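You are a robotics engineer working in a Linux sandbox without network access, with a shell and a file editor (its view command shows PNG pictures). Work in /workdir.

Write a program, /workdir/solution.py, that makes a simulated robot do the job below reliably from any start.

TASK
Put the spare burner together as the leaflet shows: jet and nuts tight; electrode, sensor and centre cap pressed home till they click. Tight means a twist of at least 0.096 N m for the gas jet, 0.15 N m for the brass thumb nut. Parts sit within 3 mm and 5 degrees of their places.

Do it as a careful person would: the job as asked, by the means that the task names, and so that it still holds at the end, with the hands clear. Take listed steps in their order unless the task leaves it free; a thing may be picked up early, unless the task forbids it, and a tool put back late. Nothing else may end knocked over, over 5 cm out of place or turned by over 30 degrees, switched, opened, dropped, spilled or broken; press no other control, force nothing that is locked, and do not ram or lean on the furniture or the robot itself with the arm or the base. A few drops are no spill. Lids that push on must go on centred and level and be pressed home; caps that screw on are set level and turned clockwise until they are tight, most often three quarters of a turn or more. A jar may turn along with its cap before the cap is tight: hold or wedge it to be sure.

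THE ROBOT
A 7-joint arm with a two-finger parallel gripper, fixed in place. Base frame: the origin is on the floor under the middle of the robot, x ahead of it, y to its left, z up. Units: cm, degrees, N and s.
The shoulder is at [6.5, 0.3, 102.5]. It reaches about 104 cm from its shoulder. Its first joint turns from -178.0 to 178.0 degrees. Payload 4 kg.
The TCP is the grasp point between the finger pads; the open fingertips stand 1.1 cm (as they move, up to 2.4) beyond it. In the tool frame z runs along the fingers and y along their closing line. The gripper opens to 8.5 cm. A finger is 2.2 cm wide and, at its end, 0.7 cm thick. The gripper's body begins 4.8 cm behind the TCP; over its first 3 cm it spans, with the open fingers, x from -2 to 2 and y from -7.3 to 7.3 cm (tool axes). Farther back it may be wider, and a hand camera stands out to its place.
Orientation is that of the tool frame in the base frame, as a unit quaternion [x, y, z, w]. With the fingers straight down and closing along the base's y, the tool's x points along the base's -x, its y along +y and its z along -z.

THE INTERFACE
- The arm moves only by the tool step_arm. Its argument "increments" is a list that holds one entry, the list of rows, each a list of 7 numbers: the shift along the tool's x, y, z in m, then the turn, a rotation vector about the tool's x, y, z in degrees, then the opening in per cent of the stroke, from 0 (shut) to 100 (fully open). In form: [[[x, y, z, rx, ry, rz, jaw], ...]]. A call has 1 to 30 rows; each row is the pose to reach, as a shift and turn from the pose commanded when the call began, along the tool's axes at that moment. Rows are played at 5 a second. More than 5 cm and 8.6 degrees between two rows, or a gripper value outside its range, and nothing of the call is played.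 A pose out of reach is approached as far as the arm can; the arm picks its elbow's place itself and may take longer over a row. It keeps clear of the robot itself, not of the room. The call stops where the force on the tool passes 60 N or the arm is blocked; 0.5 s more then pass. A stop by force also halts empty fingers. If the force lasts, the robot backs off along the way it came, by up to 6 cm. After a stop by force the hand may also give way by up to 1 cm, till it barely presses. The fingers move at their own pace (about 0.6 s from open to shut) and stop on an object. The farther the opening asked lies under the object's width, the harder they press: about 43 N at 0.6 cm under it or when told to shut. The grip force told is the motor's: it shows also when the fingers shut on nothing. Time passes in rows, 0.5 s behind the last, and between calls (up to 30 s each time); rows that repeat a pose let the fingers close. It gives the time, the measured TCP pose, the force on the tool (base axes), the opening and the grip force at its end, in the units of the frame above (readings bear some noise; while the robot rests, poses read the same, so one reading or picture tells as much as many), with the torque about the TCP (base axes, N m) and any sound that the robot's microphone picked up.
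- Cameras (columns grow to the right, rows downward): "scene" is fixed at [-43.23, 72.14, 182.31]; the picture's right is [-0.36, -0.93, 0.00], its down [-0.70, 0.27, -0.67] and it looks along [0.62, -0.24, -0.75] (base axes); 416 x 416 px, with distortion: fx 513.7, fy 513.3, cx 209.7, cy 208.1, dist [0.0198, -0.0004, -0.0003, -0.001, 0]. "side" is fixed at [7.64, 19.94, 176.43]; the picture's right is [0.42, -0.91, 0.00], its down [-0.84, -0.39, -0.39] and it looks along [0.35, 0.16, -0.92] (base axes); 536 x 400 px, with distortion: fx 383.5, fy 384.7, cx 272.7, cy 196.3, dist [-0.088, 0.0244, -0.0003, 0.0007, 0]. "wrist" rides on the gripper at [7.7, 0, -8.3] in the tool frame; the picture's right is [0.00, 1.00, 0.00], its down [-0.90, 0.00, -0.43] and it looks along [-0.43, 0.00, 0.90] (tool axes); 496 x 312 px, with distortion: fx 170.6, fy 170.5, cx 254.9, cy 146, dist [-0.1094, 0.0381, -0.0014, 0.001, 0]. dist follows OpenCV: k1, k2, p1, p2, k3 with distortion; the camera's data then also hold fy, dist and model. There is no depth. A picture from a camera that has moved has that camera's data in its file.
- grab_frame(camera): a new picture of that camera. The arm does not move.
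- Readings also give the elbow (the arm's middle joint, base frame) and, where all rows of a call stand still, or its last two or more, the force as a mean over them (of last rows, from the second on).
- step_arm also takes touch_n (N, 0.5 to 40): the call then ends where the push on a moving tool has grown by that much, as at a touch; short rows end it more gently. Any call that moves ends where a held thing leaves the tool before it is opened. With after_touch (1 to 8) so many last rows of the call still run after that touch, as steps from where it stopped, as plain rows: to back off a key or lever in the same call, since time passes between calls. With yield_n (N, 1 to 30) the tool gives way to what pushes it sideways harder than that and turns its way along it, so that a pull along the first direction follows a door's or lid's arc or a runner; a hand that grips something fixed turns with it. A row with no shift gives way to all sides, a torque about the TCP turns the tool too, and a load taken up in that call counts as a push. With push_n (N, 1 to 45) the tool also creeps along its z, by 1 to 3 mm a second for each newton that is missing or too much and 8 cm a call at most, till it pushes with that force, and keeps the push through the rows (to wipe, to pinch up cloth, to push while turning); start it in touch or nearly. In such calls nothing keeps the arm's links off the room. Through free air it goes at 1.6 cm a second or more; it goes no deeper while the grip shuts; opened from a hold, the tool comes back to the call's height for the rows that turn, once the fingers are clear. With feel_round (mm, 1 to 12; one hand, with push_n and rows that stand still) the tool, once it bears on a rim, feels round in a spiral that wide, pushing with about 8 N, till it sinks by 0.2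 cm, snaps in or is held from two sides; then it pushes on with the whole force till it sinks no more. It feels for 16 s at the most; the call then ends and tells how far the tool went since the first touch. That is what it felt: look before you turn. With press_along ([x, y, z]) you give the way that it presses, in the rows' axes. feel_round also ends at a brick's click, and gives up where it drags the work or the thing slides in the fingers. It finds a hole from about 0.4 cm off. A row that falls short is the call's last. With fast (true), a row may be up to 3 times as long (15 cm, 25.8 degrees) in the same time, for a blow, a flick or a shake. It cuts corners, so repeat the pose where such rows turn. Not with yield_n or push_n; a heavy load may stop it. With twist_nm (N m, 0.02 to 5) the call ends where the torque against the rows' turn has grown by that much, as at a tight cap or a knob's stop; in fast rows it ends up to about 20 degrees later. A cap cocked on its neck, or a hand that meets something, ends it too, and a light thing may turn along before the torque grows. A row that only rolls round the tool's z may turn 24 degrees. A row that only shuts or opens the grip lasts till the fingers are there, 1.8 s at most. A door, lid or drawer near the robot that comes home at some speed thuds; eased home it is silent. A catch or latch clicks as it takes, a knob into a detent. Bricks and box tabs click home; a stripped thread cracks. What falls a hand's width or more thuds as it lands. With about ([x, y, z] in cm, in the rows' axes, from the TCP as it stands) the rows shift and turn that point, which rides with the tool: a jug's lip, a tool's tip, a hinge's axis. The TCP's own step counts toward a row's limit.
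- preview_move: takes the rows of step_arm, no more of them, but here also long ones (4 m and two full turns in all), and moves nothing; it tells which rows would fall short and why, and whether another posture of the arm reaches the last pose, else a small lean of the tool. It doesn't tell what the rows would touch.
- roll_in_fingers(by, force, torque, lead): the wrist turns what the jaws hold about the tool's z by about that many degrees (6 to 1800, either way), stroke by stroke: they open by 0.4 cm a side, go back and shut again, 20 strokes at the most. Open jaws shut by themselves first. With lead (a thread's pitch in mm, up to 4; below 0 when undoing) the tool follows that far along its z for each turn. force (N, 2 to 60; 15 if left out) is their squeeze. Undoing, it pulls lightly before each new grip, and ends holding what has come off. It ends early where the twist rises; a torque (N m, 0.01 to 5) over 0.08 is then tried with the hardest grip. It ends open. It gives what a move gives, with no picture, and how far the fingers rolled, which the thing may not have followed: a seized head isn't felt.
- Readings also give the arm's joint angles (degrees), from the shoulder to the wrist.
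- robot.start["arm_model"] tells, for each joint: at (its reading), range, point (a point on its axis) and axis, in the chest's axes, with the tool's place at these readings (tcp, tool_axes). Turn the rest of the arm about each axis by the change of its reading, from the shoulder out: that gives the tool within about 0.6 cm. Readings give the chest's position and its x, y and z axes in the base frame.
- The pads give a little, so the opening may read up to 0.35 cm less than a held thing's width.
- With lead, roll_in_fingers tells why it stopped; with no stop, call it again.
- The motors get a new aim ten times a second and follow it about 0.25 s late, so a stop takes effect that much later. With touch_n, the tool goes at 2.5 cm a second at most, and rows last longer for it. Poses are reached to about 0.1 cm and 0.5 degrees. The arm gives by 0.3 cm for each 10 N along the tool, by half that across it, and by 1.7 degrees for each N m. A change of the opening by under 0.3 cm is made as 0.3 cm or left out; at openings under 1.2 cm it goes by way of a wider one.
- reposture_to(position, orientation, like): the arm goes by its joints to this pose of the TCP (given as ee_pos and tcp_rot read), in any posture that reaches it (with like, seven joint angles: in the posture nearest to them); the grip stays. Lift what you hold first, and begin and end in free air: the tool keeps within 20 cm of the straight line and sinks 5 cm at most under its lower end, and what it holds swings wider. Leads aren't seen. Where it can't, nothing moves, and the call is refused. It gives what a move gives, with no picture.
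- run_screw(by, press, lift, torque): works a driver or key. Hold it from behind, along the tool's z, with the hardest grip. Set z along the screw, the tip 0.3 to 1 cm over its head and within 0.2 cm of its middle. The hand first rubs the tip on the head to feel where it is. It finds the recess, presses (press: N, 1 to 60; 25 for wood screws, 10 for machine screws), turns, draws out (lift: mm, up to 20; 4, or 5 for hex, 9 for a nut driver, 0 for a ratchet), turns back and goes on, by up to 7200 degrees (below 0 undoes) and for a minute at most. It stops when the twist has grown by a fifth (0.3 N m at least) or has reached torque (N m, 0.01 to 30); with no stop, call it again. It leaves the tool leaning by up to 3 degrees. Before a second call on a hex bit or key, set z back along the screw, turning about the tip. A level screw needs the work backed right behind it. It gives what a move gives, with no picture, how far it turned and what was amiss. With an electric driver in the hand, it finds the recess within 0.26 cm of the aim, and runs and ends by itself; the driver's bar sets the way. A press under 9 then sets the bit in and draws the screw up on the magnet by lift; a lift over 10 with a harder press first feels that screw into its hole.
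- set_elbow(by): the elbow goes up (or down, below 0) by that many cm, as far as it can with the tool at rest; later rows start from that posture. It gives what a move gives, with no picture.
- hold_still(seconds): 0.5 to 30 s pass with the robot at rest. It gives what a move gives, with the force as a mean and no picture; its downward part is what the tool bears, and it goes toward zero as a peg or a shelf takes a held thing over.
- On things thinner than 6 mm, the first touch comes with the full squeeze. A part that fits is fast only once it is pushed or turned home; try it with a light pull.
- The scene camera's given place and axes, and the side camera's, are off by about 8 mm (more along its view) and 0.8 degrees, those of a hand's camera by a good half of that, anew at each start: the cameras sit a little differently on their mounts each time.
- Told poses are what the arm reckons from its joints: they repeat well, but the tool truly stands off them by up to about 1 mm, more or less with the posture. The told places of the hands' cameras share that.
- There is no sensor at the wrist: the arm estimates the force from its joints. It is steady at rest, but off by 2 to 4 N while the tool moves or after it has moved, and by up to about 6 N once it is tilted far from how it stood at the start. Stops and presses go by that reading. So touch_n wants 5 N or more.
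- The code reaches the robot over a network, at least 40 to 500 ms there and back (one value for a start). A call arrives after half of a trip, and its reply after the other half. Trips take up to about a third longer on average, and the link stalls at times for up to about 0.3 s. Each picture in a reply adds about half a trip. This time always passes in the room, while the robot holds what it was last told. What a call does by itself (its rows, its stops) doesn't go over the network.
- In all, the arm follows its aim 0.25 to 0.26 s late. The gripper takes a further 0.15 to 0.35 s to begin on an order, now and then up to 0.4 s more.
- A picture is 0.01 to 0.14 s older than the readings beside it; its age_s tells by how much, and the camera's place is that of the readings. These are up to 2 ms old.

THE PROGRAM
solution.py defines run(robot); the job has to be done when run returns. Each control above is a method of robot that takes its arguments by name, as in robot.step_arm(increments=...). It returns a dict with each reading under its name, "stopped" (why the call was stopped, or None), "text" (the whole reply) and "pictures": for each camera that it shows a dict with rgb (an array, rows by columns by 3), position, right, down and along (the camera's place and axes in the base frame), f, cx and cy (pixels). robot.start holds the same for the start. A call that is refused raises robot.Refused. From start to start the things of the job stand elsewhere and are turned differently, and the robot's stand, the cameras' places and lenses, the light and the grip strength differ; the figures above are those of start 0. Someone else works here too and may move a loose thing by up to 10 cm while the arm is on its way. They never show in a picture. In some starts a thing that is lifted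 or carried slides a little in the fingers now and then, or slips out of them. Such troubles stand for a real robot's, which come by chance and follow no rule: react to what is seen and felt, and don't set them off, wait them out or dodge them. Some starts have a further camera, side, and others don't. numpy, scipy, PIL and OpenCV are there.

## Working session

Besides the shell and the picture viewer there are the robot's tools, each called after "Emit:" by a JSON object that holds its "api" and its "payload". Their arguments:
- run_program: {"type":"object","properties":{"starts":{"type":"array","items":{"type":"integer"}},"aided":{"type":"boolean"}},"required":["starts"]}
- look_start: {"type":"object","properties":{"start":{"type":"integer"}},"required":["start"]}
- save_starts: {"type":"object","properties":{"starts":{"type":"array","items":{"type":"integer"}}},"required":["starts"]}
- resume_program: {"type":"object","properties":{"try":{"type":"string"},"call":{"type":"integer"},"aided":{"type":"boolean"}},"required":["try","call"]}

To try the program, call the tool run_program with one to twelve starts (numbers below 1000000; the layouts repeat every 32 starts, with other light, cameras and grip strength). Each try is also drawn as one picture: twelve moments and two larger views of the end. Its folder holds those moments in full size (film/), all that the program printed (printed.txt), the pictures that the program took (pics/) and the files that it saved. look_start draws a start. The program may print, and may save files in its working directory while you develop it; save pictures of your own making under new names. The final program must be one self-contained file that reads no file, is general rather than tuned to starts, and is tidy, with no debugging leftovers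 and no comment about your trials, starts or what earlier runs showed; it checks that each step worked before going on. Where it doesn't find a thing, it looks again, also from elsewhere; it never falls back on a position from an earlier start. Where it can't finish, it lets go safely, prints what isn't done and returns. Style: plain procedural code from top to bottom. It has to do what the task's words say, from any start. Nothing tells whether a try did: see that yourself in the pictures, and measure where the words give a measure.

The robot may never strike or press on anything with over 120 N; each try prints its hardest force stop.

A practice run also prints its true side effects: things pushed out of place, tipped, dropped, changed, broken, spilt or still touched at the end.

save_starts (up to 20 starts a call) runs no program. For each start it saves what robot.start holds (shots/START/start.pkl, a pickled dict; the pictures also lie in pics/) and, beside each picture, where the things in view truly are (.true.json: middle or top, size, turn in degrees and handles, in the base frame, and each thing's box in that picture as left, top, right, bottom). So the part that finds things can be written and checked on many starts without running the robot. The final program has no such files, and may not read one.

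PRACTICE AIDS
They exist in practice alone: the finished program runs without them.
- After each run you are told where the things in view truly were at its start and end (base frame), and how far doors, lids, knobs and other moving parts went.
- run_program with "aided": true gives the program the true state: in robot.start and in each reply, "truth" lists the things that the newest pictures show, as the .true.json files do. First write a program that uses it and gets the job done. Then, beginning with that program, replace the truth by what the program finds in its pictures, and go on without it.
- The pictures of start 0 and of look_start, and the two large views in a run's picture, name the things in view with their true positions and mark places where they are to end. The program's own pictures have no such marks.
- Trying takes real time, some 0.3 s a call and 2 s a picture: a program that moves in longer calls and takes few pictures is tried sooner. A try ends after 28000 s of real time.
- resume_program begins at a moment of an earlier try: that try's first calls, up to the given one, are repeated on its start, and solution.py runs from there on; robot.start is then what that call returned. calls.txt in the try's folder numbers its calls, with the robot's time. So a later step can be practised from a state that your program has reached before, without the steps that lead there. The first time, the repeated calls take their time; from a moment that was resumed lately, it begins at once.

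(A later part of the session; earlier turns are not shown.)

```bash
cd /workdir; cat src/50_grip.py src/60_fit.py src/90_run.py
```

```text
# ---------------------------------------------------------------- choosing poses for the hand

def obstacles(leave_out=None):
    """Points on everything that the hand has to keep clear of."""
    things = pan_pieces(S["pan"]) + fitted_parts() + [thing for thing in S["loose"] if thing is not leave_out]
    leaflet = [on_pan(13 + height / 2, left, height) for height in range(0, 28, 2) for left in range(-6, 43, 2)]
    column = [at(SHOULDER, height) + point for height in range(0, 30, 3) for point in circle(8, 0)[::2, :3]]
    return np.vstack([skin_of(thing) for thing in things] + leaflet + column + S["clutter"])


def crowding(pose, opening, points):
    """How hemmed in the hand is at this pose: 0 with room all round, over 10 where it would strike."""
    boxes = np.vstack([hand_boxes(opening), [[[2, -4, -12], [10, 4, -6.3]], [[-4.6, -4.6, -36], [4.6, 4.6, -12]]]])
    local = (points[np.linalg.norm(points - pose[:3], axis=1) < 38] - pose[:3]) @ tool_axes(*pose[3:])
    local = local[np.abs(local[:, :2]).max(1) < 12, None]
    room = np.linalg.norm(np.maximum(np.maximum(boxes[:, 0] - local, local - boxes[:, 1]), 0), axis=2).min(1)
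    return float((np.maximum(1.5 - room, 0) ** 2).sum() / 40 + 10 * (room < 0.12).any())


def best_pose(options, opening, points):
    """The best of some (pose, cost) options that the arm reaches, also when lifted; with its cost."""
    best = (None, np.inf)
    for pose, cost in options:
        pose = np.array([*pose[:3], outward(pose) + wrap(pose[3] - outward(pose)), pose[4]])
        cost += abs(pose[3] - outward(pose) - 30) / 600 + abs(pose[3] - S["pose"][3]) / 600
        if cost < best[1] and reachable(pose) and reachable(np.array([*at(pose, 13), *pose[3:]])):
            cost += crowding(pose, opening, points)
            best = min(best, (pose, cost), key=lambda option: option[1])
    return best


def grip_pose(thing, heading, pitch, grip, width):
    """The pose at which the pads' ends lie on the part, grip cm from its foot."""
    axes, tip = tool_axes(heading, pitch), fingertip(width)
    tcp = thing["foot"] + (grip + 0.5) * thing["frame"][:, 2] - axes @ [-0.4 * np.clip(pitch / 20, -1, 1), 0, tip - 0.5]
    lowest = skin_of(thing)[:, 2].min() + (grip if tilt_of(thing) < 30 else 0.15)
    tcp[2] = max(tcp[2], lowest - tip * axes[2, 2] + 1.1 * abs(axes[2, 0]))
    return np.array([*tcp, heading, pitch])


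def choose_grip(thing, grip, width):
    """A pose from which to take hold of a part: upright if that reaches, and so that a fallen part can be righted."""
    name, (across, _, axis) = thing["name"], thing["frame"].T
    headings = heading_of(across) + 90 + np.arange(0, 360, 60 if name == JET else 15)
    if tilt_of(thing) < 30:
        ways = [(heading, pitch, abs(pitch) / 8) for pitch in (0, 10, 20, -10, 30, -20, 40, -30) for heading in headings]
        if name == RING:
            ways = [(h, pitch, cost + abs(wrap(h - headings[0], 180)) / 150) for h, pitch, cost in ways]
    elif tilt_of(thing) > 150:
        ways = [(heading, pitch, cost) for pitch, cost in ((-30, 0), (-20, 2), (0, 5)) for heading in headings]
    else:
        along = heading_of(axis)
        ways = [(along, -30, 0), (along, -20, 1), (along + 180, 60, 1.5)]
        ways += [(along + back, pitch, 5 + abs(pitch) / 30) for back in (0, 180) for pitch in (0, 20, -20)]
    options = [(grip_pose(thing, heading, pitch, grip, width), cost) for heading, pitch, cost in ways]
    return best_pose(options, width + 1.5, obstacles(thing))[0]


def pose_over(place, heading):
    """A pose that puts the hand camera straight over a place, or as nearly as the arm gets."""
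    options = []
    for pitch in (0, 10, 20, 30):
        for change in sorted(range(-150, 181, 30), key=abs):
            eye = tool_axes(heading + change, pitch) @ CAMERA_ON_TOOL
            pose = np.array([*at(place - eye, 11), outward(place) + wrap(heading + change - outward(place)), pitch])
            near = within_reach(pose + [0, 0, 2, 0, 0]) - [0, 0, 2, 0, 0]
            options.append((near, pitch / 20 + abs(change) / 40 + gap(near, pose)))
    return best_pose(options, 5, obstacles())[0]


def hover_over(thing, pose):
    """A grip's pose, raised till the fingertips are clear of the thing."""
    axes = tool_axes(*pose[3:])
    tips = pose[2] + 2.45 * axes[2, 2] - 1.1 * abs(axes[2, 0])
    return pose + [0, 0, max(skin_of(thing)[:, 2].max() + 1.0 - tips, 1.0), 0, 0]


# ---------------------------------------------------------------- picking up and carrying

def holding():
    return S["held"] is not None and abs(S["reading"]["opening"] - PARTS[S["held"]["name"]]["width"]) < 0.45


def held_part():
    """The held part, in the room."""
    tcp, axes = measured()
    return {**S["held"], "foot": tcp + axes @ S["held"]["foot"], "frame": axes @ S["held"]["frame"]}


def close_on(thing, pose):
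    """Go down round a part from over it, and grip it; True if the fingers found it there."""
    opening = S["opening"]
    if descend(pose):
        set_fingers(0)
        tcp, axes = measured()
        S["held"] = {**thing, "foot": (thing["foot"] - tcp) @ axes * [1, 0, 1], "frame": axes.T @ thing["frame"],
                     "floor": -1.0}
        if holding():
            return True
        S["held"] = None
        set_fingers(opening)
    else:
        S["clutter"] += [carried([0, side * (opening / 2 + 0.35), fingertip(opening)]) for side in (1, -1)]
    move(hover_over(thing, S["pose"]), pace=1.5)
    return False


def look_round(place):
    """Slanting pictures of a place from four sides, as far as the hand has room."""
    views, points = [], obstacles()
    for side in outward(place) + np.array([-130, -45, 45, 130]):
        options = [([*at(place + off * level(side + change), 9.5), side + change, 0], abs(change) / 50 + (7 - off) / 4)
                   for change in (0, 20, -20) for off in (7, 3, -1, -5)]
        pose, cost = best_pose(options, STROKE, points)
        if cost < 5 and travel(pose, STROKE):
            views.append(look())
    return views


def pick_up(thing):
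    """Measure a part from close by, look once more just before the grip, and take hold of it."""
    name, views, width = thing["name"], [], PARTS[thing["name"]]["width"]
    if name in S["astray"] and name in TIPS:
        views = look_round(middle_of(thing))
        thing.update(resting(views, thing) if views else {})
    stands = tilt_of(thing) < 30
    grip = PARTS[name].get("lift" if stands else "grip", PARTS[name]["grip"])
    pose = choose_grip(thing, grip, width)
    lookout = pose_over(middle_of(thing), pose[3]) if stands and pose is not None else None
    if lookout is not None:
        travel(lookout, min(width + 1.5, STROKE))
        views = [look()]
        thing.update(measure(views[0], thing))
        pose = choose_grip(thing, grip, width)
    if pose is None or support(views, [thing])[0] < 0.28:
        S["false leads"].append((name, middle_of(thing)))
        return False
    if not travel(hover_over(thing, pose), min(width + 1.5, STROKE)):
        return False
    views.append(look())
    if support(views[-1:], [thing], SLIDE, lattice((0.2, 0.05), (0.2, 0.05)).reshape(-1, 2)).max() < 0.24:
        return False
    if stands:
        thing.update(refine(views, with_details(thing), SLIDE_AND_TURN if name in DETAILS else SLIDE)[0])
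    return close_on(thing, grip_pose(thing, *pose[3:], grip, width))


def held_tilt():
    """The tool's pitch at which the held part stands upright."""
    axis = S["held"]["frame"][:, 2]
    return float(np.degrees(np.arctan2(axis[0], -axis[2])))


def pose_for(foot, heading, pitch):
    """The pose that puts the held part's foot there."""
    return np.array([*(foot - tool_axes(heading, pitch) @ S["held"]["foot"]), heading, pitch])


def hang(pitch):
    """How far the held part or the fingers reach under the TCP at this pitch."""
    tip = fingertip(PARTS[S["held"]["name"]]["width"])
    return float(-(np.vstack([skin_of(S["held"]), [1.1, 0, tip], [-1.1, 0, tip]]) @ tool_axes(0, pitch)[2]).min())


def carry_over(pose):
    """Lift the held part clear of everything and bring it over a pose; True if it is still held."""
    things = pan_pieces(S["pan"]) + fitted_parts() + S["loose"]
    clear = max(skin_of(thing)[:, 2].max() for thing in things) - BENCH + 1.3
    height = clear + max(hang(pitch) for pitch in np.linspace(S["pose"][4], pose[4], 5))
    for _ in range(2):
        if S["pose"][2] < BENCH + height - 2.5:
            move(S["pose"][:3] + 2 * UP, pace=1.0)
        if not holding() or travel(np.array([*at(pose, height), *pose[3:]]), height=height):
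            break
    return holding()


def note_slide(cam):
    """Correct the hold by a picture, in case the part has slid or turned between the fingers."""
    motions = np.array([SHIFT_X, SHIFT_Y, SHIFT_Z, TURN_Z])
    things = align([cam], with_details(held_part()), motions, (0.3, 0.15), (0.3, 0.15), (1.0, 0.1), (5, 1))
    things = refine([cam], things, motions)
    if support([cam], things)[0] > 0.35:
        tcp, axes = measured()
        S["held"].update(foot=(things[0]["foot"] - tcp) @ axes, frame=axes.T @ things[0]["frame"])


def let_go():
    """Open the fingers and rise clear of the part that they held."""
    thing, S["held"] = held_part(), None
    set_fingers(min(PARTS[thing["name"]]["width"] + 1.5, STROKE))
    move(hover_over(thing, S["pose"]), pace=1.0)
    return thing


def set_down():
    """Put the held part on a free spot of the bench: on its foot if it can be, or else on its side."""
    name, tilt = S["held"]["name"], held_tilt()
    pitch = np.clip(tilt, -30, 60)
    if abs(tilt - pitch) >= STEADY.get(name, 0):
        pitch = min((np.clip(tilt + side, -30, 60) for side in (90, -90)), key=lambda p: abs(abs(tilt - p) - 90))
    points, options = obstacles(), []
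    for angle in range(70, 291, 20):
        for radius in (5.5, 9):
            spot = on_pan(0, 0, 0) + (PAN_RADIUS + radius + 4 * (name == RING)) * level(S["pan"][2] + angle)
            room = np.hypot(*(points - spot)[:, :2].T).min() - (9 if name == RING else 3)
            if (spot - on_pan(0, 0, 0)) @ level(S["pan"][2]) > -14:
                for side in (90, -90, 60, -60, 120, -120):
                    pose = pose_for(spot, outward(spot) + side, pitch)
                    options.append(([*at(pose, hang(pitch)), *pose[3:]], max(3 - room, 0) + gap(spot, S["pose"]) / 30))
    pose = best_pose(options, PARTS[name]["width"] + 1.5, points)[0]
    if pose is None:
        pose = np.array([*at(S["pose"], hang(S["pose"][4])), *S["pose"][3:]])
    if carry_over(pose):
        descend(pose + [0, 0, 1.5, 0, 0], pace=1.0)
        S["idle force"] = S["reading"]["ft_force"][2]
        sink(np.zeros(3), pose[:3] - 0.1 * UP, 5)
        S["loose"].insert(0, let_go())
    S["held"] = None


# ---------------------------------------------------------------- fitting the parts

def rest_height(name, pitch):
    """How low the held part's foot goes on its place; steeply leaning fingers let it only part of the way in."""
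    return PARTS[name]["entry"] - 0.7 if pitch > 35 and name in PROBES else PARTS[name]["meet"]


def choose_placing(step):
    """The pose at which the held part stands upright on its place, and what it costs."""
    name, pitch = step[0], held_tilt()
    if not -36 < pitch < (73 if name in PROBES else 43):
        return None, np.inf
    pitch = pitch if abs(pitch) > 1.5 else 0.0
    headings = S["pan"][2] + np.arange(0, 360, 15)
    if name == RING:
        lugs = heading_of(tool_axes(0, pitch) @ S["held"]["frame"][:, 0])
        headings = S["pan"][2] + np.array([90, -90]) - lugs
    foot = on_pan(*step[1:], rest_height(name, pitch))
    return best_pose([(pose_for(foot, heading, pitch), 0) for heading in headings],
                     PARTS[name]["width"] + 1.5, obstacles())


def lower_onto(place, entry, rest):
    """Bring the held part's foot over a place and lower it till it bears; returns its height."""
    spot = S["held"]["foot"]
    move(pose_for(at(place, carried(spot)[2] - BENCH), *S["pose"][3:]))
    reached = sink(spot, at(place, max(entry - 0.5, rest - 0.25)), 5)
    if reached[2] < BENCH + entry - 0.45:
        reached = sink(spot, at(reached, rest), 6)
    return reached[2] - BENCH


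def feel_into_place(step, pose):
    """Lower the held part onto its place; True if it is on."""
    part, place, snaps = PARTS[step[0]], on_pan(*step[1:], 0), S["snaps"]
    entry, rest = part["entry"], rest_height(step[0], pose[4])
    enough = rest + max(0.15, 0.2 * (entry - rest))
    S["idle force"] = S["reading"]["ft_force"][2]
    descend(pose_for(at(place, entry + 0.9), *pose[3:]), pace=0.4)
    if lower_onto(place, entry, rest) < enough or S["snaps"] > snaps or not holding():
        return holding()

    # It bears on the rim, or else it has slid down between the fingers. A touch off to the side tells which.
    move(S["pose"][:3] + (entry - rest + 0.3) * UP, pace=0.5)
    slide = lower_onto(place + part["aside"] * level(pose[3] + 90), entry, entry) - entry
    S["held"]["foot"] = S["held"]["foot"] - max(slide, 0) * measured()[1][2]
    move(S["pose"][:3] + 0.5 * UP, pace=0.5)
    if not holding() or lower_onto(place, entry, rest) < enough or S["snaps"] > snaps:
        return holding()

    play([S["pose"]] * 2, [S["opening"]] * 2, push_n=7, feel_round=3.5, press_along=(-UP @ S["aim"][1]).tolist())
    foot = held_part()["foot"]
    sank = "sank" in S["reading"]["text"] and foot[2] < BENCH + enough and gap(foot, place) < 0.6
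    return holding() and (sank or S["snaps"] > snaps)


def put_on(step):
    """Carry the held part to its place, check the pan and the hold there, and set it on; True if it is on."""
    checked = False
    for _ in range(6):
        pose, cost = choose_placing(step)
        if cost > 10 or not carry_over(pose):
            break
        if checked and feel_into_place(step, pose):
            return True
        if checked:
            checked = False
            continue
        cam = look()
        if step[0] == RING:
            note_slide(cam)
        blank_out(cam, held_part())
        checked = not pan_has_moved(cam, 0.5)
    return False


def leave_on_place(step):
    """Let go of the step's part if it is held; returns it as it stands on its place."""
    thing = seated(step, PARTS[step[0]]["meet"])
    if S["held"] is not None:
        felt = let_go()
        thing.update(foot=np.array([*felt["foot"][:2], thing["foot"][2]]), frame=turn(heading_of(felt["frame"][:, 0]) * UP))
    return thing


def grip_on_place(thing):
    """Take hold of a part that stands on its place, with the hand as upright as can be."""
    part = PARTS[thing["name"]]
    pose = choose_grip(thing, part["grip"], part["width"])
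    return pose is not None and travel(hover_over(thing, pose), part["width"] + 1.5, 0) and close_on(thing, pose)


def screw_tight(step):
    """Take a fresh grip, and turn the part clockwise till the twist has risen to its torque."""
    part, tight = PARTS[step[0]], False
    if grip_on_place(leave_on_place(step)):
        for _ in range(4):
            reply = take_reading(S["robot"].roll_in_fingers(by=1800, force=15, torque=part["torque"], lead=part["lead"]))
            resync()
            S["opening"] = reply["opening"]
            tight = "rose to the torque" in reply["text"]
            if tight or reply["stopped"] or abs(reply["opening"] - part["width"] - 1) > 0.6:
                break
        let_go()
    return tight


def press_home(step, snaps):
    """Push the part till it snaps in: in the grip at first, and if it slides there, from above."""
    part = PARTS[step[0]]
    if S["held"] is not None and abs(S["pose"][4]) <= 25 and S["snaps"] == snaps:
        spot = S["held"]["foot"]
        sink(spot, at(carried(spot), part["seat"] - 0.3), 24)
    thing = leave_on_place(step)
    for _ in range(2):
        pose = choose_grip(thing, part["shoulder"] + 0.25, 0.4)
        if S["snaps"] > snaps or pose is None or not travel(hover_over(thing, pose), 2.0, 0):
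            break
        descend(pose)
        set_fingers(0)
        S["idle force"] = S["reading"]["ft_force"][2]
        sink(np.zeros(3), measured()[0] - 1.2 * UP, 32)
        set_fingers(2.0)
        move(hover_over(thing, pose), pace=1.0)
    return S["snaps"] > snaps


def seen_on_place(step):
    """The step's part as it is seen on its place, or None. In doubt the camera looks from further sides."""
    views = []
    for heading in (None, 90, -90):
        if heading is not None:
            views.append(look_from(on_pan(*step[1:], 12), S["pan"][2] + heading))
            pan_has_moved(views[-1], 0)
        things = with_details(seated(step, PARTS[step[0]]["seat"]))[:1 + (step[0] == RING)]
        views = views or [look()]
        found = align(views, things, np.eye(3, 6), (0.2, 0.1), (0.2, 0.1), (1.3, 0.05))
        score = support(views, found)[0]
        if score > 0.36 and abs(found[0]["foot"][2] - things[0]["foot"][2]) < 0.3:
            break
    return found[0] if score > 0.28 else None


def make_fast(step, snaps):
    """Finish a step whose part is on its place; True if it is home. One that won't go home is taken off again."""
    part = PARTS[step[0]]
    if "shoulder" in part and press_home(step, snaps):
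        return True
    if "lead" in part:
        fast = screw_tight(step) or screw_tight(step)
    else:
        fast = "shoulder" not in part
        leave_on_place(step)
    thing = seen_on_place(step)
    if thing is None:
        return False
    if fast and thing["foot"][2] < BENCH + part["seat"] + 0.35:
        return True
    if "shoulder" in part or (fast and "lead" in part):
        raise GiveUp(f"the {step[0]} is on its place but won't go home")
    grip_on_place(thing)
    return False


def carry_out(step):
    """Do one step of the leaflet, fetching the part anew whenever it isn't where it should be."""
    name, blanks = step[0], 0
    for _ in range(18):
        if all(thing["name"] != name for thing in S["loose"]):
            survey()
        thing = next((thing for thing in S["loose"] if thing["name"] == name), None)
        if thing is None:
            blanks += 1
            if blanks == 4:
                break
            S["false leads"] *= name not in S["astray"]
            S["astray"].add(name)
            continue
        taken, snaps = pick_up(thing), S["snaps"]
        S["loose"] = [other for other in S["loose"] if other is not thing]
        if not taken:
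            continue
        on = put_on(step)
        if not on and not holding():
            S["held"] = None
            on = gap(S["pose"], on_pan(*step[1:], 0)) < 4 and seen_on_place(step) is not None
        if on and make_fast(step, snaps):
            S["done"].append(step)
            return
        if holding():
            set_down()
        S["astray"].add(name)
    raise GiveUp(f"the {name} couldn't be fetched and fitted")


def run(robot):
    S.update(robot=robot, reading=robot.start, opening=STROKE, mount=np.zeros(6), snaps=0, held=None, dome=None,
             done=[], loose=[], clutter=[], astray=set(), surveys=0)
    S["false leads"] = []
    resync()
    try:
        find_pan()
        for step in STEPS:
            carry_out(step)
        print("The burner is put together.")
    except (GiveUp, robot.Refused) as reason:
        print(f"Stopped: {reason}.")
        print("Not done:", ", ".join(step[0] for step in STEPS if step not in S["done"]))
        if holding():
            set_down()
    move([*S["pose"][:2], max(S["pose"][2], BENCH + 12)], pace=2.0)
    move(within_reach(np.array([*at(S["pose"], 25), S["pose"][3], 0.0])))
```

```bash
cd /workdir; cat dev/wrap.py dev/s.py dev/build.py dev/ed.py dev/mk.py dev/h.py
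```

```text
import pickle as _pk, builtins as _b, time as _t, sys as _sys, traceback as _tb
_LOG=open('log.txt','w'); _PICS=[]; np.set_printoptions(suppress=True,precision=2,linewidth=200)
def print(*a): _b.print(*a,file=_LOG,flush=True)
def _who(): return '<'.join([f.name for f in _tb.extract_stack() if f.name not in('call','_w','play','move','look','nudge','_who','run','carry_out','<module>','run_path','_run_module_code','_run_code','_run_module_as_main')][::-1][:3])
def _short(v):
    if isinstance(v,dict) and 'foot' in v: return f"{v['name']}@{v['foot']} ax{v['frame'][:,2]} yaw{heading_of(v['frame'][:,0]):.1f}"+(f" s{v['score']:.2f}" if 'score' in v else '')
    if isinstance(v,dict): return 'cam'
    if isinstance(v,(list,tuple)): return '['+', '.join(_short(a) for a in v)+']'
    if isinstance(v,float): return f'{v:.2f}'
    return str(v)
def _trace(name,args=True,extra=None):
    f=globals()[name]
    def _w(*a,**k):
        if name=='carry_out': print('==',a[0])
        r=f(*a,**k)
        if name=='support':
            if _sys._getframe(1).f_code.co_name in ('pick_up','seen_on_place','pan_has_moved'): print('>> support',a[1][0]['name'],len(a[0]),f'{r.max():.2f}')
        elif name=='blank_out' and S['held'] is None: pass
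        else: print('>>',name,_short(a) if args else '','->',_short(r),extra() if extra else '')
        return r
    globals()[name]=_w
def _true(name,near):
    L=[t for t in getattr(S['robot'],'now',[]) if t['name']==name]
    if not L: return ''
    t=min(L,key=lambda t:gap(t['centre'],near)); return f"TRUE {t['centre']} yaw {t['yaw']} tilt {t['tilt']}"
for _n in ('carry_out','choose_placing','feel_into_place','screw_tight','press_home','grip_on_place','lower_onto','set_down','carry_over','close_on','make_fast'): _trace(_n,False)
_trace('support',True); _trace('sink',True); _trace('choose_grip',False)
_trace('seen_on_place',True,lambda:_true(STEPS[len(S['done'])][0],S['pose']))
_trace('pick_up',True,lambda:_true(STEPS[len(S['done'])][0],S['pose']))
_trace('resting',False,lambda:_true(STEPS[len(S['done'])][0],S['pose'])); _trace('blank_out',False,lambda:(_short(held_part())+f' mid {middle_of(held_part())} '+_true(S['held']['name'],S['pose'])) if S['held'] else None); _trace('note_slide',False,lambda:_short(held_part())+f' mid {middle_of(held_part())} '+_true(S['held']['name'],S['pose']))
_trace('pan_has_moved',False,lambda:str(S['pan'])); _trace('find_pan',False,lambda:f"{S['mount']} {S['pan']} "+_true('burner pan',S['pan']))
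_trace('survey',False,lambda:'\n     '+'\n     '.join(_short(t)+' '+_true(t['name'],t['foot']) for t in S['loose']))
class _Spy:
    def __init__(s,r): s.r=r; s.start=r.start; s.Refused=r.Refused; s.n=0; s.T={}; s.see(r.start); s.last=r.start
    def see(s,rep):
        if rep.get('truth'):
            for n in {t['name'] for t in rep['truth']}:
                new=[t for t in rep['truth'] if t['name']==n]; old=s.T.get(n,[])
                s.T[n]=new+([max(old,key=lambda t:gap(t['centre'],new[0]['centre']))] if n==NUT and len(new)==1 and old else [])
            s.now=sum(s.T.values(),[])
    def __getattr__(s,name):
        f=getattr(s.r,name)
        def call(**k):
            try: rep=f(**k)
            except s.Refused as e: print('  REFUSED',name,e); raise
            s.n+=1; s.see(rep)
            if 'ee_pos' in rep:
                s.last=l=rep; R=Rotation.from_quat(l['tcp_rot']).as_matrix()
                ex=[t for t in l['text'].split('\n') if t.split(':')[0] not in ('time_s','ee_pos','tcp_rot','ft_force','wrist_torque','opening','gripper_force','joint angles','elbow','chest position','chest axes',"joints allow a turn about the tool's z of",'mean force','stops so far')]
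                print(f"  #{s.n} {_who().split('<')[0] if name=='step_arm' else name} t={l['time_s']} p={l['ee_pos']} h={heading_of(R[:,1])+90:.1f} F={l['ft_force']} o={l['opening']} g={l['gripper_force']} q3,7={l['joint angles'][2]:.0f},{l['joint angles'][6]:.0f} {ex or ''}".replace("the force on the tool changed by as much as was asked; the commanded pose now lies on the row's line, as far along as the tool got",'TOUCH'))
            for n,p in (rep.get('pictures') or {}).items():
                _PICS.append(dict(n=s.n,cam=n,tag=_who(),pic=p,reading={a:b for a,b in s.last.items() if a not in('pictures','text','truth')},truth=rep.get('truth'),state=_pk.loads(_pk.dumps({a:b for a,b in S.items() if a not in('robot','reading')}))))
                print(f"  #{s.n} pic[{len(_PICS)-1}] {_who()}")
            return rep
        return call
_run=run
def run(robot):
    t=_t.time(); spy=_Spy(robot)
    try: _run(spy)
    finally:
        _pk.dump(dict(pics=_PICS,start_truth=robot.start.get('truth'),mount=S.get('mount'),pan=S.get('pan'),grey=S.get('grey')),open('log.pkl','wb')); print('real',_t.time()-t,'cpu',_t.process_time())
import sys,glob,re,os
# summary of a batch: python3 dev/s.py 018
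for d in sorted(glob.glob(f'/workdir/runs/{sys.argv[1]}*'),key=lambda d:int(d.split('start')[1])):
    L=open(d+'/log.txt').read().split('\n'); out=[]; step=''
    for l in L:
        if l.startswith('=='): step=l.split("'")[1].split()[-1]; out.append('|'+step); sinks=0
        elif l.startswith('>> survey'): out.append('S')
        elif l.startswith('>> sink'): sinks+=1
        elif l.startswith('>> feel_into'): out.append(f'f{sinks}'+('!' if 'False' in l else '')); sinks=0
        elif l.startswith('>> press_home'): out.append(f'p{sinks}'+('!' if 'False' in l else '')); sinks=0
        elif l.startswith('>> choose_placing'):
            m=re.findall(r'-?\d+\.\d*',l)
            if 'None' in l: out.append('noplace')
            elif abs(float(m[4]))>1 or float(m[-1])>1: out.append(f'lean{m[4]}/c{m[-1]}')
        elif l.startswith('>> pan_has_moved') and 'True' in l: out.append('PANMOVED')
        elif l.startswith('>> ') and '-> False' in l and 'pan_has' not in l: out.append(l.split()[1]+'!')
        elif l.startswith('>> set_down') or l.startswith('>> regrip'): out.append(l.split()[1])
        elif 'REFUSED' in l: out.append('REFUSED')
        elif 'thud' in l or 'crack' in l or 'leaves' in l or ' left ' in l: out.append('THUD')
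        elif l.startswith(('Stopped','Not done','The burner')): out.append('\n      '+l if not l.startswith('The') else 'OK')
    t=re.findall(r't=([\d.]+)','\n'.join(L))
    print(os.path.basename(d),' '.join(out),t[-1] if t else '')
    p=open(d+'/printed.txt').read().strip()
    if p: print('      ',p[-600:])
import sys; sys.path.insert(0,'/workdir/dev'); from lib import *
a=sys.argv[1:]
s=core(89 if any('main' in x for x in a) else 99)
for f in a: s+=open('/workdir/dev/'+f+'.py').read()
open('/workdir/solution.py','w').write(s); compile(s,'s','exec')
def sub(f,a,b):
    f='/workdir/src/'+f if not f.startswith('/') else f
    s=open(f).read(); assert s.count(a)==1,(f,a,s.count(a)); open(f,'w').write(s.replace(a,b))
def func(f,name,text):
    import re
    f='/workdir/src/'+f; s=open(f).read()
    m=re.search(r'^def '+name+r'\(.*?(?=^\n\n\S|\Z)',s,re.S|re.M); assert m,name
    open(f,'w').write(s[:m.start()]+text.lstrip('\n')+s[m.end():])
# python3 dev/mk.py run picidx mainfile : solution.py resumes with the state at that picture
import sys,pickle,base64,zlib; sys.path.insert(0,'/workdir/dev'); from lib import *
run,i,main=sys.argv[1],int(sys.argv[2]),sys.argv[3]
p=pickle.load(open(f'/workdir/runs/{run}/log.pkl','rb'))['pics'][i]
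s=core(89)+f'''
import pickle,base64,zlib
def restore(robot):
    S.update(pickle.loads(zlib.decompress(base64.b64decode({base64.b64encode(zlib.compress(pickle.dumps(p['state'])))!r}))))
    S.update(robot=robot,reading=robot.start)
    for k,v in FRESH().items(): S.setdefault(k,v)
def FRESH(): return dict(dome=on_pan(*DOME),hub=np.zeros(2))
'''+open(f'/workdir/dev/{main}.py').read()+open('/workdir/dev/wrap.py').read()
open('/workdir/solution.py','w').write(s); compile(s,'s','exec')
print('resume',run,'call',p['n']-1,p['tag'],[x[0] for x in p['state']['done']])
import sys,time; sys.path.insert(0,'/workdir/dev'); from lib import *; exec(core()); exec(open('/workdir/dev/data.py').read()); exec(open('/workdir/dev/draw.py').read())
np.set_printoptions(suppress=True,linewidth=200,precision=2)
```

```bash
cd /workdir; mkdir -p dev/old/src_022 && cp src/*.py dev/old/src_022/; python3 dev/build.py wrap; wc -l solution.py
```

```text
1390 solution.py
```

Emit:
{"api": "run_program", "payload": {"starts": [27,28,20], "aided": true}}

```text
start 27: the program ran to its end; ended at 1030 s after 480 calls; force stops 0; side effects: none; picture: runs/022_start27/film.png
truly, at the start (base frame, cm): air sleeve middle [46.9, 30.6, 75.4], turned 132.0 degrees; burner ring middle [21.6, 68.7, 75.5], turned 43.0 degrees; spark guard middle [63.1, 54.5, 77.1], turned -91.0 degrees; gas jet middle [14.9, 46.1, 74.9], turned 147.0 degrees; centre cap middle [36.6, 29.6, 74.7], turned -116.0 degrees; spark electrode middle [54.7, 49.3, 77.0], turned -70.0 degrees; flame sensor middle [56.5, 44.0, 77.1], turned -70.0 degrees; brass thumb nut middle [30.3, 32.9, 75.1], turned 170.0 degrees; brass thumb nut middle [0.3, 59.7, 75.1], turned 37.0 degrees; burner pan middle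 [34.7, 53.4, 76.5], turned -45.0 degrees; probe holder middle [55.6, 46.6, 75.0], turned -70.0 degrees
truly, at the end (base frame, cm): air sleeve middle [34.6, 53.4, 76.3], turned 133.0 degrees; burner ring middle [34.7, 53.4, 79.3], turned -45.0 degrees; spark guard middle [29.2, 47.9, 78.0], turned -91.0 degrees; gas jet middle [34.7, 53.4, 76.4], turned 135.0 degrees; centre cap middle [34.7, 53.4, 80.9], turned -101.0 degrees; spark electrode middle [29.2, 47.9, 78.0], turned -71.0 degrees; flame sensor middle [40.2, 58.9, 78.1], turned -75.0 degrees; brass thumb nut middle [28.9, 59.2, 79.2], turned -157.0 degrees; brass thumb nut middle [40.5, 47.6, 79.2], turned 8.0 degrees; burner pan middle [34.7, 53.4, 76.5], turned -45.0 degrees; probe holder middle [55.6, 46.7, 75.0], turned -71.0 degrees; burner leaflet middle [39.6, 80.5, 87.3], turned -50.0 degrees

start 28: the program ran to its end; ended at 1065 s after 459 calls; force stops 0; side effects: none; picture: runs/022_start28/film.png
truly, at the start (base frame, cm): air sleeve middle [66.2, 46.3, 75.4], turned 94.0 degrees; burner ring middle [21.4, 63.9, 75.5], turned 35.0 degrees; spark guard middle [40.7, 29.7, 77.1], turned 49.0 degrees; gas jet middle [59.3, 49.8, 74.9], turned -95.0 degrees; centre cap middle [31.4, 21.9, 74.7], turned 82.0 degrees; spark electrode middle [52.6, 43.7, 77.0], turned -39.0 degrees; flame sensor middle [57.0, 40.1, 77.1], turned -39.0 degrees; brass thumb nut middle [3.2, 54.7, 75.1], turned -125.0 degrees; brass thumb nut middle [8.9, 48.0, 75.1], turned 94.0 degrees; burner pan middle [34.7, 48.4, 76.5], turned -45.0 degrees; probe holder middle [54.8, 41.9, 75.0], turned -39.0 degrees
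truly, at the end (base frame, cm): air sleeve middle [34.7, 48.4, 76.3], turned 49.0 degrees; burner ring middle [34.6, 48.3, 79.3], turned -45.0 degrees; spark guard middle [29.2, 42.9, 78.0], turned 60.0 degrees; gas jet middle [34.7, 48.3, 76.4], turned -165.0 degrees; centre cap middle [34.6, 48.3, 80.9], turned 96.0 degrees; spark electrode middle [29.2, 42.8, 78.0], turned -69.0 degrees; flame sensor middle [40.2, 53.8, 78.1], turned -55.0 degrees; brass thumb nut middle [40.5, 42.5, 79.2], turned -137.0 degrees; brass thumb nut middle [28.9, 54.1, 79.2], turned 65.0 degrees; burner pan middle [34.7, 48.3, 76.5], turned -45.0 degrees; probe holder middle [54.7, 41.8, 75.0], turned -40.0 degrees; burner leaflet middle [38.9, 78.0, 87.3], turned -45.0 degrees

start 20: the program ran to its end; ended at 918 s after 442 calls; force stops 0; side effects: none; picture: runs/022_start20/film.png
truly, at the start (base frame, cm): air sleeve middle [50.1, 29.1, 75.4], turned -164.0 degrees; burner ring middle [28.7, 64.6, 75.5], turned 48.0 degrees; spark guard middle [44.4, 28.2, 77.1], turned 74.0 degrees; gas jet middle [24.0, 47.2, 74.9], turned 59.0 degrees; centre cap middle [42.6, 19.9, 74.7], turned 93.0 degrees; spark electrode middle [62.3, 38.3, 77.0], turned -10.0 degrees; flame sensor middle [67.8, 37.4, 77.1], turned -10.0 degrees; brass thumb nut middle [35.8, 28.2, 75.1], turned -107.0 degrees; brass thumb nut middle [50.0, 22.8, 75.1], turned 80.0 degrees; probe holder middle [65.1, 37.9, 75.0], turned -10.0 degrees; burner pan middle [44.7, 48.4, 76.5], turned -45.0 degrees
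truly, at the end (base frame, cm): air sleeve middle [44.8, 48.5, 76.3], turned -119.0 degrees; burner ring middle [44.8, 48.5, 79.3], turned -45.0 degrees; spark guard middle [39.2, 42.9, 78.0], turned 59.0 degrees; gas jet middle [44.8, 48.4, 76.4], turned 61.0 degrees; centre cap middle [44.8, 48.5, 80.9], turned 94.0 degrees; flame sensor middle [50.3, 53.9, 78.1], turned -6.0 degrees; brass thumb nut middle [39.0, 54.2, 79.2], turned -75.0 degrees; brass thumb nut middle [50.5, 42.6, 79.2], turned 52.0 degrees; burner pan middle [44.8, 48.4, 76.5], turned -45.0 degrees; probe holder middle [65.1, 37.9, 75.0], turned -10.0 degrees; burner leaflet middle [48.9, 78.0, 87.3], turned -45.0 degrees
```

```bash
cd /workdir; python3 dev/s.py 022; grep -v '^  #' runs/022_start27/log.txt | cut -c1-220 | head -150
```

```text
022_start20 |jet S f1 |sleeve f2 |electrode f2 p1 |sensor lean9.89/c0.16 lean9.89/c0.16 f2 p1 |ring f2 |nut f1 |nut f1 |cap f2 p1 |guard f2 OK 917.7
022_start27 |jet S pick_up! S f1 |sleeve f2 |electrode f2 p1 |sensor f2 p1 |ring f2 |nut f1 |nut f1 |cap f1 p1 |guard lean-30.13/c0.16 lean-30.13/c0.16 f2 OK 1029.6
022_start28 |jet S lean-10.1/c0.22 lean-10.1/c0.20 f1 |sleeve lean-20.04/c0.15 lean-20.04/c0.08 f2 |electrode f2 p1 |sensor f2 p1 |ring f2 |nut f1 |nut f1 |cap f3 p1 |guard f2 OK 1065.2
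>> find_pan  -> None [-0.27  0.42  0.24 -0.11 -0.05 -0.18] [34.61 53.36 44.95] TRUE [34.7, 53.4, 76.5] yaw -45.0 tilt 0
== ('gas jet', 0, 0)
>> support pan 1 0.64
>> pan_has_moved  -> False [34.61 53.36 44.95]
>> survey  -> None 
     centre cap@[36.6  29.51 74.  ] ax[0. 0. 1.] yaw0.0 s0.82 TRUE [36.6, 29.6, 74.7] yaw -116.0 tilt 0
     brass thumb nut@[30.17 32.88 74.  ] ax[0. 0. 1.] yaw0.0 s0.75 TRUE [30.3, 32.9, 75.1] yaw 170.0 tilt 0
     brass thumb nut@[ 0.24 59.76 74.  ] ax[0. 0. 1.] yaw0.0 s0.70 TRUE [0.3, 59.7, 75.1] yaw 37.0 tilt 0
     burner ring@[21.46 68.66 74.  ] ax[0. 0. 1.] yaw0.0 s0.63 TRUE [21.6, 68.7, 75.5] yaw 43.0 tilt 0
     spark electrode@[54.4  49.26 74.6 ] ax[0. 0. 1.] yaw0.0 s0.61 TRUE [54.7, 49.3, 77.0] yaw -70.0 tilt 0
     air sleeve@[46.71 30.71 74.  ] ax[0. 0. 1.] yaw0.0 s0.52 TRUE [46.9, 30.6, 75.4] yaw 132.0 tilt 0
     gas jet@[14.8  46.04 74.  ] ax[0. 0. 1.] yaw0.0 s0.51 TRUE [14.9, 46.1, 74.9] yaw 147.0 tilt 0
     spark guard@[62.73 54.4  74.  ] ax[0. 0. 1.] yaw0.0 s0.49 TRUE [63.1, 54.5, 77.1] yaw -91.0 tilt 0
     flame sensor@[56.34 43.97 74.6 ] ax[0. 0. 1.] yaw0.0 s0.40 TRUE [56.5, 44.0, 77.1] yaw -70.0 tilt 0
>> choose_grip  -> [ 14.8   46.04  76.65 150.     0.  ] 
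>> choose_grip  -> [ 14.85  46.05  76.65 116.49   0.  ] 
>> support gas jet 1 0.58
>> support gas jet 1 0.00
>> pick_up [gas jet@[14.85 46.05 74.  ] ax[0. 0. 1.] yaw26.5 s0.51] -> False TRUE [18.0, 41.7, 74.9] yaw 151.0 tilt 0
>> support pan 1 0.61
>> pan_has_moved  -> False [34.61 53.36 44.95]
>> survey  -> None 
     centre cap@[36.53 29.57 74.  ] ax[0. 0. 1.] yaw0.0 s0.80 TRUE [36.6, 29.6, 74.7] yaw -116.0 tilt 0
     brass thumb nut@[30.17 32.88 74.  ] ax[0. 0. 1.] yaw0.0 s0.73 TRUE [30.3, 32.9, 75.1] yaw 170.0 tilt 0
     spark electrode@[54.42 49.28 74.6 ] ax[0. 0. 1.] yaw0.0 s0.68 TRUE [54.7, 49.3, 77.0] yaw -70.0 tilt 0
     brass thumb nut@[ 0.24 59.76 74.  ] ax[0. 0. 1.] yaw0.0 s0.68 TRUE [0.3, 59.7, 75.1] yaw 37.0 tilt 0
     burner ring@[21.45 68.75 74.  ] ax[0. 0. 1.] yaw0.0 s0.63 TRUE [21.6, 68.7, 75.5] yaw 43.0 tilt 0
     air sleeve@[46.79 30.63 74.  ] ax[0. 0. 1.] yaw0.0 s0.58 TRUE [46.9, 30.6, 75.4] yaw 132.0 tilt 0
     gas jet@[17.72 41.53 74.  ] ax[0. 0. 1.] yaw0.0 s0.49 TRUE [18.0, 41.7, 74.9] yaw 151.0 tilt 0
     spark guard@[62.83 54.49 74.  ] ax[0. 0. 1.] yaw0.0 s0.48 TRUE [63.1, 54.5, 77.1] yaw -91.0 tilt 0
     flame sensor@[56.34 43.97 74.6 ] ax[0. 0. 1.] yaw0.0 s0.42 TRUE [56.5, 44.0, 77.1] yaw -70.0 tilt 0
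>> choose_grip  -> [17.72 41.53 76.65 90.    0.  ] 
>> choose_grip  -> [ 17.85  41.64  76.65 121.14   0.  ] 
>> support gas jet 1 0.52
>> support gas jet 1 0.55
>> close_on  -> True 
>> pick_up [gas jet@[17.87 41.65 74.  ] ax[0. 0. 1.] yaw31.0 s0.49] -> True TRUE [17.9, 41.6, 74.9] yaw 151.0 tilt 0
>> choose_placing  -> [[ 34.61  53.35  78.59 104.95   0.  ], 0.19] 
>> carry_over  -> True 
>> blank_out  -> None gas jet@[34.55 53.35 81.4 ] ax[-0.  0.  1.] yaw15.2 s0.49 mid [34.55 53.35 82.3 ] TRUE [34.6, 53.3, 82.3] yaw 135.0 tilt 0
>> support pan 1 0.67
>> pan_has_moved  -> False [34.62 53.37 44.95]
>> choose_placing  -> [[ 34.63  53.35  78.59 104.95   0.  ], 0.16] 
>> carry_over  -> True 
>> sink [[ 0.02 -0.    2.61], [34.62 53.37 75.9 ], 5] -> [34.66 53.36 75.97] 
>> lower_onto  -> 1.97 
>> feel_into_place  -> True 
>> choose_grip  -> [ 34.66  53.36  78.63 104.97   0.  ] 
>> close_on  -> True 
>> grip_on_place  -> True 
>> screw_tight  -> True 
>> support gas jet 1 0.38
>> support pan 1 0.68
>> pan_has_moved  -> False [34.62 53.37 44.95]
>> support gas jet 2 0.46
>> seen_on_place [[gas jet, 0, 0]] -> gas jet@[34.62 53.37 75.55] ax[0. 0. 1.] yaw134.9 TRUE [34.7, 53.4, 76.4] yaw 135.0 tilt 0
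>> make_fast  -> True 
>> carry_out  -> None 
== ('air sleeve', 0, 0)
>> choose_grip  -> [ 46.79  30.63  77.51 105.     0.  ] 
>> choose_grip  -> [46.82 30.64 77.51 90.    0.  ] 
>> support air sleeve 1 0.66
>> support air sleeve 1 0.62
>> close_on  -> True 
>> pick_up [air sleeve@[46.8  30.64 74.  ] ax[0. 0. 1.] yaw0.0 s0.58] -> True TRUE [46.9, 30.7, 75.4] yaw 132.0 tilt 0
>> choose_placing  -> [[34.62 53.33 78.46 89.95  0.  ], 0.00] 
>> carry_over  -> True 
>> blank_out  -> None air sleeve@[34.68 53.36 81.4 ] ax[-0.  0.  1.] yaw-0.2 s0.58 mid [34.68 53.36 82.8 ] TRUE [34.7, 53.4, 82.8] yaw 132.0 tilt 0
>> support pan 1 0.67
>> pan_has_moved  -> False [34.61 53.36 45.02]
>> choose_placing  -> [[34.61 53.32 78.46 90.02  0.  ], 0.00] 
>> carry_over  -> True 
>> sink [[ 0.04 -0.    3.54], [34.61 53.36 75.  ], 5] -> [34.61 53.4  74.9 ] 
>> sink [[ 0.04 -0.    3.54], [34.61 53.4  74.92], 6] -> [34.61 53.4  74.9 ] 
>> lower_onto  -> 0.90 
>> feel_into_place  -> True 
>> support air sleeve 1 0.65
>> seen_on_place [[air sleeve, 0, 0]] -> air sleeve@[34.51 53.36 74.92] ax[0. 0. 1.] yaw135.0 TRUE [34.7, 53.4, 76.3] yaw 133.0 tilt 0
>> make_fast  -> True 
>> carry_out  -> None 
== ('spark electrode', -7.8, 0)
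>> choose_grip  -> [54.42 49.28 78.92 90.    0.  ] 
>> choose_grip  -> [54.54 49.26 78.92 90.    0.  ] 
>> support spark electrode 1 0.41
>> support spark electrode 1 0.37
>> close_on  -> True 
>> pick_up [spark electrode@[54.57 49.27 74.6 ] ax[0. 0. 1.] yaw0.0 s0.68] -> True TRUE [54.6, 49.3, 77.1] yaw -70.0 tilt 1
>> choose_placing  -> [[29.09 47.82 79.89 90.02  0.  ], 0.24] 
>> carry_over  -> True 
>> blank_out  -> None spark electrode@[29.   47.81 81.47] ax[0. 0. 1.] yaw-0.0 s0.68 mid [29.01 47.82 83.92] TRUE [29.1, 47.8, 83.9] yaw -71.0 tilt 1
>> support pan 1 0.61
>> pan_has_moved  -> False [34.59 53.35 44.96]
>> choose_placing  -> [[29.07 47.81 79.89 89.96  0.  ], 0.24] 
>> carry_over  -> True 
>> sink [[ 0.03 -0.    4.27], [29.07 47.84 76.3 ], 5] -> [29.11 47.83 76.22] 
>> sink [[ 0.03 -0.    4.27], [29.11 47.83 75.62], 6] -> [29.1  47.85 75.6 ] 
>> lower_onto  -> 1.60 
>> feel_into_place  -> True 
>> sink [[ 0.03 -0.    4.27], [29.1  47.85 75.25], 24] -> [29.16 47.85 75.48] 
>> choose_grip  -> [29.15 47.86 82.33 90.    0.  ] 
>> press_home  -> True 
>> make_fast  -> True 
>> carry_out  -> None 
== ('flame sensor', 7.8, 0)
>> choose_grip  -> [56.34 43.97 78.92 90.    0.  ] 
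>> choose_grip  -> [56.41 43.99 78.92 90.    0.  ] 
>> support flame sensor 1 0.63
>> support flame sensor 1 0.46
>> close_on  -> True 
>> pick_up [flame sensor@[56.43 44.   74.6 ] ax[0. 0. 1.] yaw0.0 s0.42] -> True TRUE [56.5, 44.0, 77.2] yaw -71.0 tilt 0
>> choose_placing  -> [[40.11 58.86 79.94 89.96  0.  ], 0.20] 
>> carry_over  -> True 
>> blank_out  -> None flame sensor@[40.11 58.88 81.36] ax[-0.01 -0.    1.  ] yaw-0.2 s0.42 mid [40.09 58.88 83.91] TRUE [40.1, 58.9, 83.9] yaw -71.0 tilt 0
>> support pan 1 0.48
>> pan_has_moved  -> False [34.6  53.36 44.99]
>> choose_placing  -> [[40.11 58.87 79.94 89.99  0.  ], 0.20] 
>> carry_over  -> True 
>> sink [[ 0.01 -0.    4.32], [40.11 58.87 76.3 ], 5] -> [40.16 58.82 76.25] 
>> sink [[ 0.01 -0.    4.32], [40.16 58.82 75.62], 6] -> [40.12 58.84 75.6 ] 
>> lower_onto  -> 1.60 
>> feel_into_place  -> True 
>> sink [[ 0.01 -0.    4.32], [40.12 58.84 75.25], 24] -> [40.21 58.91 75.13] 
>> choose_grip  -> [40.21 58.9  81.43 89.83  0.  ] 
>> press_home  -> True 
>> make_fast  -> True 
>> carry_out  -> None 
== ('burner ring', 0, 0)
>> choose_grip  -> [21.45 68.75 77.83 90.    0.  ] 
>> choose_grip  -> [ 21.52  68.67  77.83 132.61   0.  ] 
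>> support burner ring 1 0.77
>> support burner ring 1 0.60
>> close_on  -> True 
>> pick_up [burner ring@[21.51 68.69 74.  ] ax[0. 0. 1.] yaw42.5 s0.63] -> True TRUE [21.6, 68.7, 75.5] yaw 43.0 tilt 0
>> choose_placing  -> [[34.6  53.36 81.61 45.08  0.  ], 0.22] 
>> carry_over  -> True 
>> note_slide  -> None burner ring@[34.51 53.37 81.77] ax[-0.  0.  1.] yaw-44.4 s0.63 mid [34.51 53.38 83.32] TRUE [34.6, 53.4, 83.3] yaw -44.0 tilt 0
>> blank_out  -> None burner ring@[34.51 53.37 81.77] ax[-0.  0.  1.] yaw-44.4 s0.63 mid [34.51 53.38 83.32] TRUE [34.6, 53.4, 83.3] yaw -44.0 tilt 0
>> support pan 1 0.74
>> pan_has_moved  -> False [34.6  53.35 44.97]
>> choose_placing  -> [[34.71 53.36 81.6  44.55  0.  ], 0.08] 
>> carry_over  -> True 
>> sink [[-0.08 -0.07  3.84], [34.6  53.35 78.5 ], 5] -> [34.63 53.34 78.43] 
>> sink [[-0.08 -0.07  3.84], [34.63 53.34 77.76], 6] -> [34.63 53.34 77.75] 
>> lower_onto  -> 3.75 
>> feel_into_place  -> True 
>> support burner ring 1 0.73
>> seen_on_place [[burner ring, 0, 0]] -> burner ring@[34.6  53.35 77.66] ax[0. 0. 1.] yaw135.0 TRUE [34.7, 53.4, 79.3] yaw -45.0 tilt 0
>> make_fast  -> True 
>> carry_out  -> None 
== ('brass thumb nut', 0, 8.2)
```

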